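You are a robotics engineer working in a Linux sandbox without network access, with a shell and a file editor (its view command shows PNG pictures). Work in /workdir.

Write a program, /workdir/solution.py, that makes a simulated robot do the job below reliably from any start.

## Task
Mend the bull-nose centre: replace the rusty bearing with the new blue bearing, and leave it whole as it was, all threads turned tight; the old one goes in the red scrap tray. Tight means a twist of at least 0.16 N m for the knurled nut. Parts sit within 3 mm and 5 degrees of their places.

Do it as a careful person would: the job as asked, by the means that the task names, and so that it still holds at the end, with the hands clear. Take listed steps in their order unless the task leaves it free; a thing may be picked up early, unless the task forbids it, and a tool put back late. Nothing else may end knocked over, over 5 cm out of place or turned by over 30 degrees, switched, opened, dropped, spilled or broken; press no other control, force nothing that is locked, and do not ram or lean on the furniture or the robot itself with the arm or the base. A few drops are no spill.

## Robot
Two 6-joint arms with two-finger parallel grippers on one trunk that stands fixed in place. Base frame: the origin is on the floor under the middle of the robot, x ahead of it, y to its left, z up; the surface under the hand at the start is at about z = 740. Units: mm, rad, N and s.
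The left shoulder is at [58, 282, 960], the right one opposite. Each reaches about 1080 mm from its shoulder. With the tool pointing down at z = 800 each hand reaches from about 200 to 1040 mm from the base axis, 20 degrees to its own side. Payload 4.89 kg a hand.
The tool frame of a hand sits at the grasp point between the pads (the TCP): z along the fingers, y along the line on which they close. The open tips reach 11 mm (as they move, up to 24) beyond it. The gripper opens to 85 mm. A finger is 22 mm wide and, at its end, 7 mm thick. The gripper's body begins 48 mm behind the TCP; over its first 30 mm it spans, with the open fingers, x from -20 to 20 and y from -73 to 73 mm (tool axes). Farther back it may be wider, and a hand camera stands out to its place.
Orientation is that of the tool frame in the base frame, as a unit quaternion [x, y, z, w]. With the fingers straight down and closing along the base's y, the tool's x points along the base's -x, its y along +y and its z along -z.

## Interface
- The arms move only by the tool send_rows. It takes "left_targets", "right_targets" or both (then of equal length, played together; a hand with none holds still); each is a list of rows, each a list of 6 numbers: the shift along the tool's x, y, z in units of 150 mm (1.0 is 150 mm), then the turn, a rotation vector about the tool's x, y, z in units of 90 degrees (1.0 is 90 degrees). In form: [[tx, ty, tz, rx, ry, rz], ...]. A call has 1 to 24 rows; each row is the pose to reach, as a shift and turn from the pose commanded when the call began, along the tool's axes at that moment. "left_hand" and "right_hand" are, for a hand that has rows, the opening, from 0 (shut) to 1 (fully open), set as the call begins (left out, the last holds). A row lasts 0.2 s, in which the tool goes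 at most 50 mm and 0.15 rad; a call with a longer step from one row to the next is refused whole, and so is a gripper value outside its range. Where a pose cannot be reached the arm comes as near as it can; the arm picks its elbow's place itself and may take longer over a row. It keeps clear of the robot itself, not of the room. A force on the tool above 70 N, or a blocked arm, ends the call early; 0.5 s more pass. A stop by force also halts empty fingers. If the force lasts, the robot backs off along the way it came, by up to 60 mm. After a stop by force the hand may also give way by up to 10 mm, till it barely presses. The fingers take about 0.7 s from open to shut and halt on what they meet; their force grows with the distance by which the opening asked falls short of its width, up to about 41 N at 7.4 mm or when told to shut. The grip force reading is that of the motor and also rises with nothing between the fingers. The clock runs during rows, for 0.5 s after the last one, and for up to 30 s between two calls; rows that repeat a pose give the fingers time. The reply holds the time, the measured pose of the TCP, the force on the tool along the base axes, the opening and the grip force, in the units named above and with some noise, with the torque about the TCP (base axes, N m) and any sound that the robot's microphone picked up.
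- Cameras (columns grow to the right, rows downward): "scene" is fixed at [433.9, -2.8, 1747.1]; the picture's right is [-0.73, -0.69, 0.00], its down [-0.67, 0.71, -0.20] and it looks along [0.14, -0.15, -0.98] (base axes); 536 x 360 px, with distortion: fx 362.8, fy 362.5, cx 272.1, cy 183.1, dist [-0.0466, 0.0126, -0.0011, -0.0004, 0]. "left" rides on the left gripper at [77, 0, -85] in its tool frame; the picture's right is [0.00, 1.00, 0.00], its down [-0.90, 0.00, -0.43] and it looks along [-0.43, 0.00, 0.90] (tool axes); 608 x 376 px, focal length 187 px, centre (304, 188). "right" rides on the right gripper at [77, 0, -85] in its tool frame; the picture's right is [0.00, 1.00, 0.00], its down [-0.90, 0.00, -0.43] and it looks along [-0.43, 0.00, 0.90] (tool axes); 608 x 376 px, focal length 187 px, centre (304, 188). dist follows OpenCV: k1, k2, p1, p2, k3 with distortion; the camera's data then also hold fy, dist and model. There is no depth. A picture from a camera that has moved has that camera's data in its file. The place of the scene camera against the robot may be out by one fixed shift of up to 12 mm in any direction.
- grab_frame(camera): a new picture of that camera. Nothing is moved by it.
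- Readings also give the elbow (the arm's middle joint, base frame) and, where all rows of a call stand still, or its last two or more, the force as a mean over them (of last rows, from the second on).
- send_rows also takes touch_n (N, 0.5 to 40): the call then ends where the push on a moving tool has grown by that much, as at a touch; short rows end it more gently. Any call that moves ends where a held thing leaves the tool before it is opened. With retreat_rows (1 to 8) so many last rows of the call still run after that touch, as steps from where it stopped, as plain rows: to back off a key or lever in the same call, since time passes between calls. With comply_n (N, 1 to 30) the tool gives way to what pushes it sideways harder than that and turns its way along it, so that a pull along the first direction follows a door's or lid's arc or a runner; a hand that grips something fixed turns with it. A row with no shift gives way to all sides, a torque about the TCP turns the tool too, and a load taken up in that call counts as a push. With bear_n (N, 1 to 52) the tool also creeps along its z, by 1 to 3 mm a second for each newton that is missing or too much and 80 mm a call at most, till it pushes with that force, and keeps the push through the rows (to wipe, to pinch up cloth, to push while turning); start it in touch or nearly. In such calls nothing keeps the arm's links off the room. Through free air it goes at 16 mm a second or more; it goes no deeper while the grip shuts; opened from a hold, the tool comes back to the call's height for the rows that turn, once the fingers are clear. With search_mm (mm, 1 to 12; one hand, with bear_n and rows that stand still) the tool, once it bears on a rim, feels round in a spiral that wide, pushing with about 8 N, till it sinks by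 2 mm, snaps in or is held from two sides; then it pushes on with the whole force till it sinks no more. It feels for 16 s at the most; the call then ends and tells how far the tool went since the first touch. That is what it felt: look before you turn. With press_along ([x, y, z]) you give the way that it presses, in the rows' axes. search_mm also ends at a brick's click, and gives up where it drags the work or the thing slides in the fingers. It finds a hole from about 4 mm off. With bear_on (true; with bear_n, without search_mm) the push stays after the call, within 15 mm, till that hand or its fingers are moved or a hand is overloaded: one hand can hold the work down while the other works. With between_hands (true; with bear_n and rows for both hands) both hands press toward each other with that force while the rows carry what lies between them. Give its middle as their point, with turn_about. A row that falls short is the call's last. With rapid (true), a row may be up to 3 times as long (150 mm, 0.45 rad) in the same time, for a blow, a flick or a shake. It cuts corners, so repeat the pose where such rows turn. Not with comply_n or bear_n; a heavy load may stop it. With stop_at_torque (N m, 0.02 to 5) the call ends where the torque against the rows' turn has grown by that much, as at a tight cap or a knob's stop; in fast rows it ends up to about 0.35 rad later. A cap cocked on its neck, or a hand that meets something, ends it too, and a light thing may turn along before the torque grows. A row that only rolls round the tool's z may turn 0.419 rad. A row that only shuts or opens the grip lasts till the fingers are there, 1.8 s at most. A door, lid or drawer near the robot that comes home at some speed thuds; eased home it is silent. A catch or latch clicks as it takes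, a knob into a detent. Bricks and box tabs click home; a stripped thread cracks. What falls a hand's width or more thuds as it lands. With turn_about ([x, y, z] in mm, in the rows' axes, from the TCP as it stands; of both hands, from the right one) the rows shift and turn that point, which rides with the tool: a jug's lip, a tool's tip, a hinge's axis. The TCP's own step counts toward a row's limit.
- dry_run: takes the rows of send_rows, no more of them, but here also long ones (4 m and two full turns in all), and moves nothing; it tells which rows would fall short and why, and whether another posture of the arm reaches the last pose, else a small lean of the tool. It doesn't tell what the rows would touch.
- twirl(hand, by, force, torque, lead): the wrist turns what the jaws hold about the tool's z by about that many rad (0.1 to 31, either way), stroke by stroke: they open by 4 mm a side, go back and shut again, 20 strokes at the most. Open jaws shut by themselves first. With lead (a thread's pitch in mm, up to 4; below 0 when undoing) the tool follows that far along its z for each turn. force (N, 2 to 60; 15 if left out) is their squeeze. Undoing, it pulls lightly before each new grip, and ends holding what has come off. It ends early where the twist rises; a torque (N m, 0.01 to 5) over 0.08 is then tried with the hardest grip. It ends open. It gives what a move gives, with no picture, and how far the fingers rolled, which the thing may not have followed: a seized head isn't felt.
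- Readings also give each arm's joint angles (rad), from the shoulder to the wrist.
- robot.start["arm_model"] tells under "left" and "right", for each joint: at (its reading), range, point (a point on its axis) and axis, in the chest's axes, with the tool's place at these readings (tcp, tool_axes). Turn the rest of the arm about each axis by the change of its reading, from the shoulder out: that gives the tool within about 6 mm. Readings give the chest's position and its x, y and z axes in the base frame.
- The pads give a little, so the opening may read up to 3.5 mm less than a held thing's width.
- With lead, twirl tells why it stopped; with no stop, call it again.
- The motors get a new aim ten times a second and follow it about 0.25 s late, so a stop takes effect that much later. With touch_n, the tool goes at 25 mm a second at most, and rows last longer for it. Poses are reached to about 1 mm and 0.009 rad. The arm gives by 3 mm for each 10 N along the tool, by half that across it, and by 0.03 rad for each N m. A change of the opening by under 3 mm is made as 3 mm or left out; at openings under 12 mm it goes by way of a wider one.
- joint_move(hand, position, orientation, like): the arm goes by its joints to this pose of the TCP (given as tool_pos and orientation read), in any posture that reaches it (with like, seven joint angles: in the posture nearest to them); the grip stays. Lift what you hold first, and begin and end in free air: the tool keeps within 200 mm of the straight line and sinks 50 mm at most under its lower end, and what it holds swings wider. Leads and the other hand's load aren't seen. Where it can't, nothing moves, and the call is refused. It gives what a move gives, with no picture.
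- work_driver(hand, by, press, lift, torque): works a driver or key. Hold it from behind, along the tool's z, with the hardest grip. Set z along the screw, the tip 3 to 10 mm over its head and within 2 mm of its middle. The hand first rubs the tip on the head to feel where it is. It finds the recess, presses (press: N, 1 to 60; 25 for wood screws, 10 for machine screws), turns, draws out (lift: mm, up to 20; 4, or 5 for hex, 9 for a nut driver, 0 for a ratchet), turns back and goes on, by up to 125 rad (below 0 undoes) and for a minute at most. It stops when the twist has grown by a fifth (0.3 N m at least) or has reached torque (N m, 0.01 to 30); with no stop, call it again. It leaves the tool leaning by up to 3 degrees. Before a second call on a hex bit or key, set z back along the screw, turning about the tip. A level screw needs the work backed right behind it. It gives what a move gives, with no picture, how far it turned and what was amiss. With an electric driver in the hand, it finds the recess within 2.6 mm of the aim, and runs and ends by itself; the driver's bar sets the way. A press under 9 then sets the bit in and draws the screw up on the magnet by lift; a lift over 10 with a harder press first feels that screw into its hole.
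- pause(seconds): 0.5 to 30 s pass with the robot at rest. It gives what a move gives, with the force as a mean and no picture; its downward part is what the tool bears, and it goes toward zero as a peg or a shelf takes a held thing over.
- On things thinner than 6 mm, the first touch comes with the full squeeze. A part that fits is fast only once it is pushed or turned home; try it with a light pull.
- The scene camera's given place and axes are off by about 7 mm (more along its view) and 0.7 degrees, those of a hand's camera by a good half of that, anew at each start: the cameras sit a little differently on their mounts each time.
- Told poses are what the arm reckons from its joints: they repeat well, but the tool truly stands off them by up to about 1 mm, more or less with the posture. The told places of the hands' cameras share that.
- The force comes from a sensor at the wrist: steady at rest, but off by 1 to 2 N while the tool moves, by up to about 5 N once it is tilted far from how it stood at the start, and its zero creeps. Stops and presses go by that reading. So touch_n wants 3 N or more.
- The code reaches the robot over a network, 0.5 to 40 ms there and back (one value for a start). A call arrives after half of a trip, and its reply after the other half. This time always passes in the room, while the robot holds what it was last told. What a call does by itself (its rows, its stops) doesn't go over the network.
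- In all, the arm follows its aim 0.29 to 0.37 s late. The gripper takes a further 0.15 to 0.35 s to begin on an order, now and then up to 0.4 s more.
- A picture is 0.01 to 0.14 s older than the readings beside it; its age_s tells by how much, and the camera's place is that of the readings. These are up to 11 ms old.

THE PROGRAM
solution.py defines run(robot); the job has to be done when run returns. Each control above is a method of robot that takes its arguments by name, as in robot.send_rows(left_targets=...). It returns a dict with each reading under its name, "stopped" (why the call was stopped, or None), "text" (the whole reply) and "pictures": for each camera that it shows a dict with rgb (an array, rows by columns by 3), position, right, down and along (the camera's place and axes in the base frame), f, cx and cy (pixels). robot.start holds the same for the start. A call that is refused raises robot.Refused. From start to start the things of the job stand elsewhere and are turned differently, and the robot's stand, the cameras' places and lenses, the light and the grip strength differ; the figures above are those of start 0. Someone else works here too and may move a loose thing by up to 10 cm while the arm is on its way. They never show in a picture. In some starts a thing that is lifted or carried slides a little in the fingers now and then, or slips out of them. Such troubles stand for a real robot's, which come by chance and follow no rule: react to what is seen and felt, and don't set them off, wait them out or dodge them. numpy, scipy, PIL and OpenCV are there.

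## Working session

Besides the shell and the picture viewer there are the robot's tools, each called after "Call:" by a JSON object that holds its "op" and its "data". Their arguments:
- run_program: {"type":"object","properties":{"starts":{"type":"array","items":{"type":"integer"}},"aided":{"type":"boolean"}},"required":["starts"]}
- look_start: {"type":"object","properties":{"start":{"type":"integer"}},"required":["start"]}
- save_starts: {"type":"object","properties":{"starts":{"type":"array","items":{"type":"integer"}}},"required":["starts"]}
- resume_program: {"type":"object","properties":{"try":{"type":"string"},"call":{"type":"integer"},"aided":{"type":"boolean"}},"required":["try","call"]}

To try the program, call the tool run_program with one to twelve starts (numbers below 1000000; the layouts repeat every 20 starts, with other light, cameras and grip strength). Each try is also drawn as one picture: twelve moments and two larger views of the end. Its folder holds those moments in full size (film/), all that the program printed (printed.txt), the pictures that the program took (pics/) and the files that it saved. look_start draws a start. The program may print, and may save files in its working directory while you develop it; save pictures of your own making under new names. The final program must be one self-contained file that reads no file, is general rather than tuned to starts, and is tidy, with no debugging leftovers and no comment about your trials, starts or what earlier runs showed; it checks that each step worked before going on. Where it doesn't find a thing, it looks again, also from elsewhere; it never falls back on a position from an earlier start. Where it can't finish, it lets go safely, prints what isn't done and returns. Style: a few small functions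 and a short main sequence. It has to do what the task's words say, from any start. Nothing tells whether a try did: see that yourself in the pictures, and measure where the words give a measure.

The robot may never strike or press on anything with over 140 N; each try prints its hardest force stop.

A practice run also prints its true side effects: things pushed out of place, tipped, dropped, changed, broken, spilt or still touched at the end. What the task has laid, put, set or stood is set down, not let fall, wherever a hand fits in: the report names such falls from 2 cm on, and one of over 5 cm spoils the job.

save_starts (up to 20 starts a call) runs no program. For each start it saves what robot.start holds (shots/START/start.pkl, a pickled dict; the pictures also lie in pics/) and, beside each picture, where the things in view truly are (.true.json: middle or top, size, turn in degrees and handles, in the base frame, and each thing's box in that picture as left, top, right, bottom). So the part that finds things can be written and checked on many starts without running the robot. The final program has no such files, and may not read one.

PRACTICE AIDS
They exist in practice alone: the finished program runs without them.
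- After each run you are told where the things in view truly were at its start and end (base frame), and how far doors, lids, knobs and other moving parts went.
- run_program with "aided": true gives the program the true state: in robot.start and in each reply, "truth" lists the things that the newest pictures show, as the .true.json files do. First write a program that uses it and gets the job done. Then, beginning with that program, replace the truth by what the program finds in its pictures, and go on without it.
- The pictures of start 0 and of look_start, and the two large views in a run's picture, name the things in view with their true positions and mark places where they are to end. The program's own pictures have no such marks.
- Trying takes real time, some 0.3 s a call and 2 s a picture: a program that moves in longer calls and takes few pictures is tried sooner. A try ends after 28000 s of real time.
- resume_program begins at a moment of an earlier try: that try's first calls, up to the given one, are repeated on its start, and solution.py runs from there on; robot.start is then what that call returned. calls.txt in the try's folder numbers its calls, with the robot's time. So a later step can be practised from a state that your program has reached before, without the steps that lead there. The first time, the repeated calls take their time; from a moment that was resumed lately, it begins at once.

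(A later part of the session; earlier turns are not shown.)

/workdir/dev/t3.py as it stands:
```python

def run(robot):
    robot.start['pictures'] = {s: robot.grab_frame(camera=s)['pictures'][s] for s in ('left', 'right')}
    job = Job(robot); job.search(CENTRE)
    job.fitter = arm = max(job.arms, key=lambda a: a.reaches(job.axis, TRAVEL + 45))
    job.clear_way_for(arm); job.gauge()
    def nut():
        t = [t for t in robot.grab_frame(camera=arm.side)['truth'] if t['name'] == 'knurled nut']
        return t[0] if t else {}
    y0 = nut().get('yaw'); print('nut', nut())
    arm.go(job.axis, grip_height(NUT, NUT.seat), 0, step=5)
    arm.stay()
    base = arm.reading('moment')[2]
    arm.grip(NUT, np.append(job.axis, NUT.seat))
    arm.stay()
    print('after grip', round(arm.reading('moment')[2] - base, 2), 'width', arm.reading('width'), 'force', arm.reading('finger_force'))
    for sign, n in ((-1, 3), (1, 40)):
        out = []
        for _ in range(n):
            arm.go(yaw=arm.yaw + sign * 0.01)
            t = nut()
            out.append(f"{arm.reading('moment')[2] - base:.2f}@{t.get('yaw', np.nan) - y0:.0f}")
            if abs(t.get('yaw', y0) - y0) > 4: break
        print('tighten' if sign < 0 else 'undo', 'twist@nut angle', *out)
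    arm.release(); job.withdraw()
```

Call:
{"op": "resume_program", "data": {"try": "runs/050_start134", "call": 218, "aided": true}}

```text
start 134: the program ran to its end; ended at 654 s after 107 calls; force stops 0; side effects: centre cone was dropped, not set down; picture: runs/058_start134/film.png
truly, at the start (base frame, mm): blue bearing middle [670.0, -86.0, 745.0], turned -108.0 degrees; centre cone middle [840.0, 50.0, 839.0], turned -90.0 degrees; brass clamp collar middle [840.0, 50.0, 862.0], turned -90.0 degrees; knurled nut middle [840.0, 50.0, 878.0], turned -90.0 degrees; centre scrap top [882.0, -168.0, 744.0], turned -70.0 degrees
truly, at the end (base frame, mm): thrust bearing middle [840.0, 50.0, 824.0], turned -90.0 degrees; spacer sleeve middle [840.0, 50.0, 837.0], turned -89.0 degrees; blue bearing middle [840.0, 50.0, 849.0], turned -108.0 degrees; centre cone middle [692.0, 43.0, 769.0], turned -98.0 degrees; brass clamp collar middle [776.0, -70.0, 747.0], turned -90.0 degrees; knurled nut middle [718.0, -2.0, 748.0], turned 66.0 degrees; rusty bearing middle [886.0, -171.0, 749.0], turned -78.0 degrees; centre scrap top [882.0, -168.0, 744.0], turned -70.0 degrees
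50 mm/s from 180: ends [711.0, 114.0, 759.0] tilt 0, 36 from the start
   the cone is no longer there
50 mm/s from 150: ends [724.0, 177.0, 759.0] tilt 0, 63 from the start
50 mm/s from 120: ends [744.0, 98.0, 759.0] tilt 0, 13 from the start
50 mm/s from 105: ends [743.0, 93.0, 759.0] tilt 0, 5 from the start
50 mm/s from 90: ends [708.0, 80.0, 759.0] tilt 0, 53 from the start
50 mm/s from 75: ends [692.0, 43.0, 769.0] tilt 90, 91 from the start
```

```bash
cd /workdir; sed -e 's/for sign, n in ((-1, 3), (1, 40)):/for sign, n in ((1, 40),):/' -e "s/; print('nut', nut())//" dev/t3.py > dev/t5.py; cat dev/src.py dev/t5.py > solution.py; python - <<'EOF'
import glob
from PIL import Image, ImageDraw
runs=['055_start144','055_start146','056_start154','056_start40775','056_start853317','056_start329008']
im=Image.new('RGB',(536*2,360*3))
for i,r in enumerate(runs):
    f=sorted(glob.glob(f'runs/{r}/film/*.png'))[-1]
    p=Image.open(f).convert('RGB').resize((536,360)); ImageDraw.Draw(p).text((6,340),r,fill='yellow'); im.paste(p,(536*(i%2),360*(i//2)))
im.save('dev/ends.png')
EOF
```

```text
(no output)
```

Call:
{"op": "resume_program", "data": {"try": "runs/056_start155", "call": 265, "aided": true}}

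```text
start 155: the program crashed; ended at 807 s after 35 calls; force stops 0; side effects: none; picture: runs/059_start155/film.png
truly, at the start (base frame, mm): blue bearing middle [488.0, 0.0, 745.0], turned 103.0 degrees; centre cone middle [640.0, 50.0, 839.0], turned -90.0 degrees; brass clamp collar middle [640.0, 50.0, 862.0], turned -90.0 degrees; knurled nut middle [640.0, 50.0, 878.0], turned -90.0 degrees; centre scrap top [527.0, -236.0, 744.0], turned -77.0 degrees; red scrap tray middle [527.0, -236.0, 752.0], turned -77.0 degrees
truly, at the end (base frame, mm): centre cone middle [640.0, 50.0, 839.0], turned -90.0 degrees; brass clamp collar middle [640.0, 50.0, 862.0], turned -90.0 degrees; knurled nut middle [640.0, 50.0, 879.0], turned -31.0 degrees; rusty bearing middle [533.0, -236.0, 749.0], turned -90.0 degrees; centre scrap top [527.0, -236.0, 744.0], turned -77.0 degrees; leaflet middle [911.0, 10.0, 873.0], turned -102.0 degrees; red scrap tray middle [527.0, -236.0, 752.0], turned -77.0 degrees
Traceback (most recent call last):
  File "solution.py", line 644, in run
    arm.grip(NUT, np.append(job.axis, NUT.seat))
    ~~~~~~~~^^^^^^^^^^^^^^^^^^^^^^^^^^^^^^^^^^^^
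  File "solution.py", line 261, in grip
    raise Mishap(f'the fingers missed the {part.name}')
<run_path>.Mishap: the fingers missed the nut
```

Call:
{"op": "resume_program", "data": {"try": "runs/056_start156", "call": 269, "aided": true}}

```text
start 156: the program crashed; ended at 823 s after 36 calls; force stops 0; side effects: none; picture: runs/060_start156/film.png
truly, at the start (base frame, mm): blue bearing middle [806.0, -147.0, 745.0], turned 138.0 degrees; centre cone middle [740.0, -50.0, 839.0], turned -90.0 degrees; brass clamp collar middle [740.0, -50.0, 862.0], turned -90.0 degrees; knurled nut middle [740.0, -50.0, 878.0], turned -90.0 degrees; centre scrap top [866.0, -284.0, 744.0], turned -91.0 degrees
truly, at the end (base frame, mm): centre cone middle [740.0, -50.0, 839.0], turned -90.0 degrees; brass clamp collar middle [740.0, -50.0, 862.0], turned -90.0 degrees; knurled nut middle [740.0, -50.0, 879.0], turned 2.0 degrees; rusty bearing middle [870.0, -284.0, 749.0], turned -90.0 degrees; centre scrap top [866.0, -284.0, 744.0], turned -91.0 degrees; red scrap tray middle [866.0, -284.0, 752.0], turned -91.0 degrees; leaflet middle [1056.0, -187.0, 873.0], turned -90.0 degrees
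Traceback (most recent call last):
  File "solution.py", line 644, in run
    arm.grip(NUT, np.append(job.axis, NUT.seat))
    ~~~~~~~~^^^^^^^^^^^^^^^^^^^^^^^^^^^^^^^^^^^^
  File "solution.py", line 261, in grip
    raise Mishap(f'the fingers missed the {part.name}')
<run_path>.Mishap: the fingers missed the nut
```

Call:
{"op": "resume_program", "data": {"try": "runs/056_start160", "call": 267, "aided": true}}

```text
start 160: the program crashed; ended at 797 s after 35 calls; force stops 0; side effects: none; picture: runs/061_start160/film.png
truly, at the start (base frame, mm): blue bearing middle [525.0, 41.0, 745.0], turned -58.0 degrees; centre cone middle [640.0, 50.0, 839.0], turned -90.0 degrees; brass clamp collar middle [640.0, 50.0, 862.0], turned -90.0 degrees; knurled nut middle [640.0, 50.0, 878.0], turned -90.0 degrees; centre scrap top [667.0, -128.0, 744.0], turned 137.0 degrees
truly, at the end (base frame, mm): centre cone middle [640.0, 50.0, 839.0], turned -90.0 degrees; brass clamp collar middle [640.0, 50.0, 862.0], turned -89.0 degrees; knurled nut middle [640.0, 50.0, 879.0], turned -37.0 degrees; rusty bearing middle [668.0, -127.0, 749.0], turned -84.0 degrees; centre scrap top [667.0, -128.0, 744.0], turned 137.0 degrees; red scrap tray middle [667.0, -128.0, 752.0], turned 137.0 degrees; leaflet middle [942.0, 4.0, 873.0], turned -86.0 degrees
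Traceback (most recent call last):
  File "solution.py", line 644, in run
    arm.grip(NUT, np.append(job.axis, NUT.seat))
    ~~~~~~~~^^^^^^^^^^^^^^^^^^^^^^^^^^^^^^^^^^^^
  File "solution.py", line 261, in grip
    raise Mishap(f'the fingers missed the {part.name}')
<run_path>.Mishap: the fingers missed the nut
```

```bash
cd /workdir; cp dev/src.py solution.py; cmp solution.py runs/056_start329008/solution.py && cmp solution.py runs/055_start141/solution.py && echo "solution.py is the tried version"
```

```text
solution.py is the tried version
```

View /workdir/dev/ends.png

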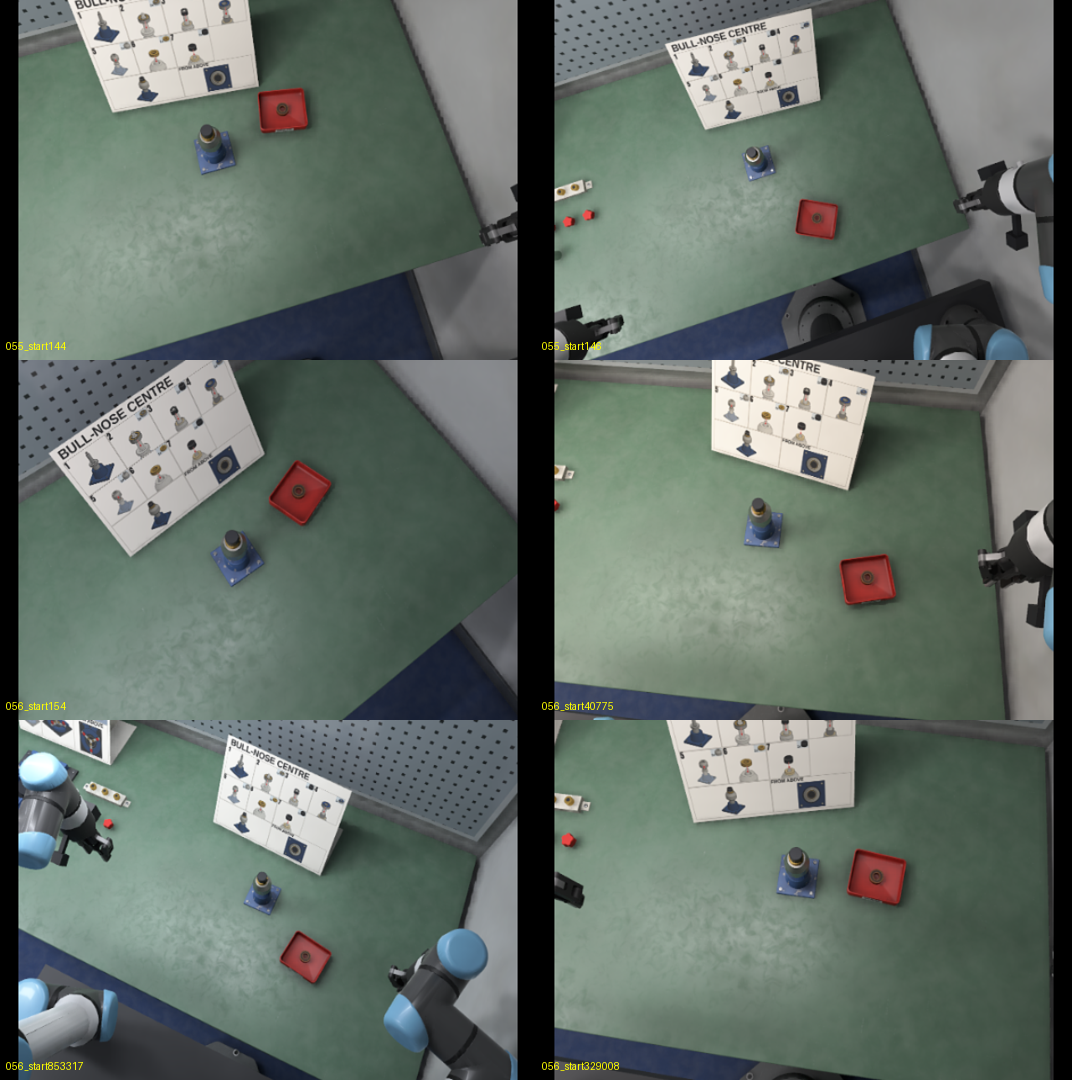

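```bash
cd /workdir; sed -i 's/    arm.go(job.axis, grip_height(NUT, NUT.seat), 0, step=5)/    arm.stay(NUT.width + 16); arm.go(job.axis, grip_height(NUT, NUT.seat), 0, step=5)/' dev/t5.py; cat dev/src.py dev/t5.py > solution.py
```

```text
(no output)
```

Call:
{"op": "resume_program", "data": {"try": "runs/056_start155", "call": 265, "aided": true}}

```text
start 155: the program ran to its end; ended at 857 s after 109 calls; force stops 0; side effects: none; picture: runs/062_start155/film.png
truly, at the start (base frame, mm): blue bearing middle [488.0, 0.0, 745.0], turned 103.0 degrees; centre cone middle [640.0, 50.0, 839.0], turned -90.0 degrees; brass clamp collar middle [640.0, 50.0, 862.0], turned -90.0 degrees; knurled nut middle [640.0, 50.0, 878.0], turned -90.0 degrees; centre scrap top [527.0, -236.0, 744.0], turned -77.0 degrees; red scrap tray middle [527.0, -236.0, 752.0], turned -77.0 degrees
truly, at the end (base frame, mm): centre cone middle [640.0, 50.0, 839.0], turned -90.0 degrees; brass clamp collar middle [640.0, 50.0, 862.0], turned -90.0 degrees; knurled nut middle [640.0, 50.0, 879.0], turned -26.0 degrees; rusty bearing middle [533.0, -236.0, 749.0], turned -90.0 degrees; centre scrap top [527.0, -236.0, 744.0], turned -77.0 degrees; red scrap tray middle [527.0, -236.0, 752.0], turned -77.0 degrees
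after grip 0.01 width 29.6 force 36.8
undo twist@nut angle -0.26@0 -0.28@1 -0.29@1 -0.27@1 -0.23@1 -0.24@1 -0.23@1 -0.21@1 -0.20@1 -0.19@1 -0.17@1 -0.16@1 -0.16@1 -0.14@1 -0.13@1 -0.12@1 -0.11@1 -0.03@1 -0.03@1 -0.02@1 -0.01@1 -0.06@1 -0.15@1 -0.18@1 -0.22@1 -0.23@1 -0.24@1 -0.25@2 -0.27@3 -0.26@3 -0.26@4 -0.25@4 -0.19@5
```

Call:
{"op": "resume_program", "data": {"try": "runs/056_start156", "call": 269, "aided": true}}

```text
start 156: the program ran to its end; ended at 844 s after 64 calls; force stops 0; side effects: none; picture: runs/063_start156/film.png
truly, at the start (base frame, mm): blue bearing middle [806.0, -147.0, 745.0], turned 138.0 degrees; centre cone middle [740.0, -50.0, 839.0], turned -90.0 degrees; brass clamp collar middle [740.0, -50.0, 862.0], turned -90.0 degrees; knurled nut middle [740.0, -50.0, 878.0], turned -90.0 degrees; centre scrap top [866.0, -284.0, 744.0], turned -91.0 degrees
truly, at the end (base frame, mm): centre cone middle [740.0, -50.0, 839.0], turned -90.0 degrees; brass clamp collar middle [740.0, -50.0, 862.0], turned -90.0 degrees; knurled nut middle [740.0, -50.0, 879.0], turned 7.0 degrees; rusty bearing middle [870.0, -284.0, 749.0], turned -90.0 degrees; centre scrap top [866.0, -284.0, 744.0], turned -91.0 degrees
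after grip -0.01 width 29.6 force 41.9
undo twist@nut angle -0.25@0 -0.26@1 -0.26@1 -0.24@2 -0.24@2 -0.23@3 -0.26@3 -0.22@4 -0.23@4 -0.24@5
```

Call:
{"op": "resume_program", "data": {"try": "runs/056_start160", "call": 267, "aided": true}}

```text
start 160: the program ran to its end; ended at 836 s after 89 calls; force stops 0; side effects: none; picture: runs/064_start160/film.png
truly, at the start (base frame, mm): blue bearing middle [525.0, 41.0, 745.0], turned -58.0 degrees; centre cone middle [640.0, 50.0, 839.0], turned -90.0 degrees; brass clamp collar middle [640.0, 50.0, 862.0], turned -90.0 degrees; knurled nut middle [640.0, 50.0, 878.0], turned -90.0 degrees; centre scrap top [667.0, -128.0, 744.0], turned 137.0 degrees
truly, at the end (base frame, mm): centre cone middle [640.0, 50.0, 839.0], turned -90.0 degrees; brass clamp collar middle [640.0, 50.0, 862.0], turned -89.0 degrees; knurled nut middle [640.0, 50.0, 879.0], turned -32.0 degrees; rusty bearing middle [668.0, -127.0, 749.0], turned -84.0 degrees; centre scrap top [667.0, -128.0, 744.0], turned 137.0 degrees
after grip 0.0 width 29.6 force 35.7
undo twist@nut angle -0.18@0 -0.18@0 -0.16@0 -0.15@0 -0.14@0 -0.13@0 -0.04@0 -0.05@0 -0.05@0 -0.02@0 -0.15@0 -0.18@0 -0.22@0 -0.28@1 -0.29@1 -0.29@1 -0.30@2 -0.30@2 -0.26@3 -0.31@3 -0.27@4 -0.24@4 -0.30@5
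```

```bash
cd /workdir; cp dev/src.py solution.py; cmp solution.py runs/056_start329008/solution.py && cmp solution.py runs/055_start141/solution.py && echo "solution.py is the tried version"; tail -n 16 solution.py; for f in runs/05[56]_*/printed.txt; do grep -q slipped $f && echo slip $f; done; for f in runs/05[56]_*/printed.txt; do grep -q -E "no longer|missed" $f && echo moved $f; done
```

```text
solution.py is the tried version


def run(robot):
    job = Job(robot)
    steps = [(NUT, job.park), (COLLAR, job.park), (CONE, job.park), (RUSTY, job.scrap),
             (BLUE, job.fit), (CONE, job.fit), (COLLAR, job.fit), (NUT, job.fit)]
    try:
        job.survey()
        job.gauge()
        while steps:
            job.move(*steps[0])
            steps.pop(0)
        print('Done: the blue bearing is in, the nut is tight and the rusty bearing is in the tray.')
    except (Trouble, robot.Refused) as trouble:
        print(f'Stopped: {trouble}. Not done:', ', '.join(f'{put.__name__} the {part.name}' for part, put in steps))
    job.withdraw()
slip runs/055_start146/printed.txt
slip runs/055_start148/printed.txt
slip runs/056_start157/printed.txt
slip runs/056_start40775/printed.txt
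slip runs/056_start618254/printed.txt
moved runs/055_start144/printed.txt
moved runs/055_start146/printed.txt
moved runs/055_start150/printed.txt
moved runs/056_start159/printed.txt
moved runs/056_start329008/printed.txt
moved runs/056_start40775/printed.txt
moved runs/056_start618254/printed.txt
moved runs/056_start853317/printed.txt
```

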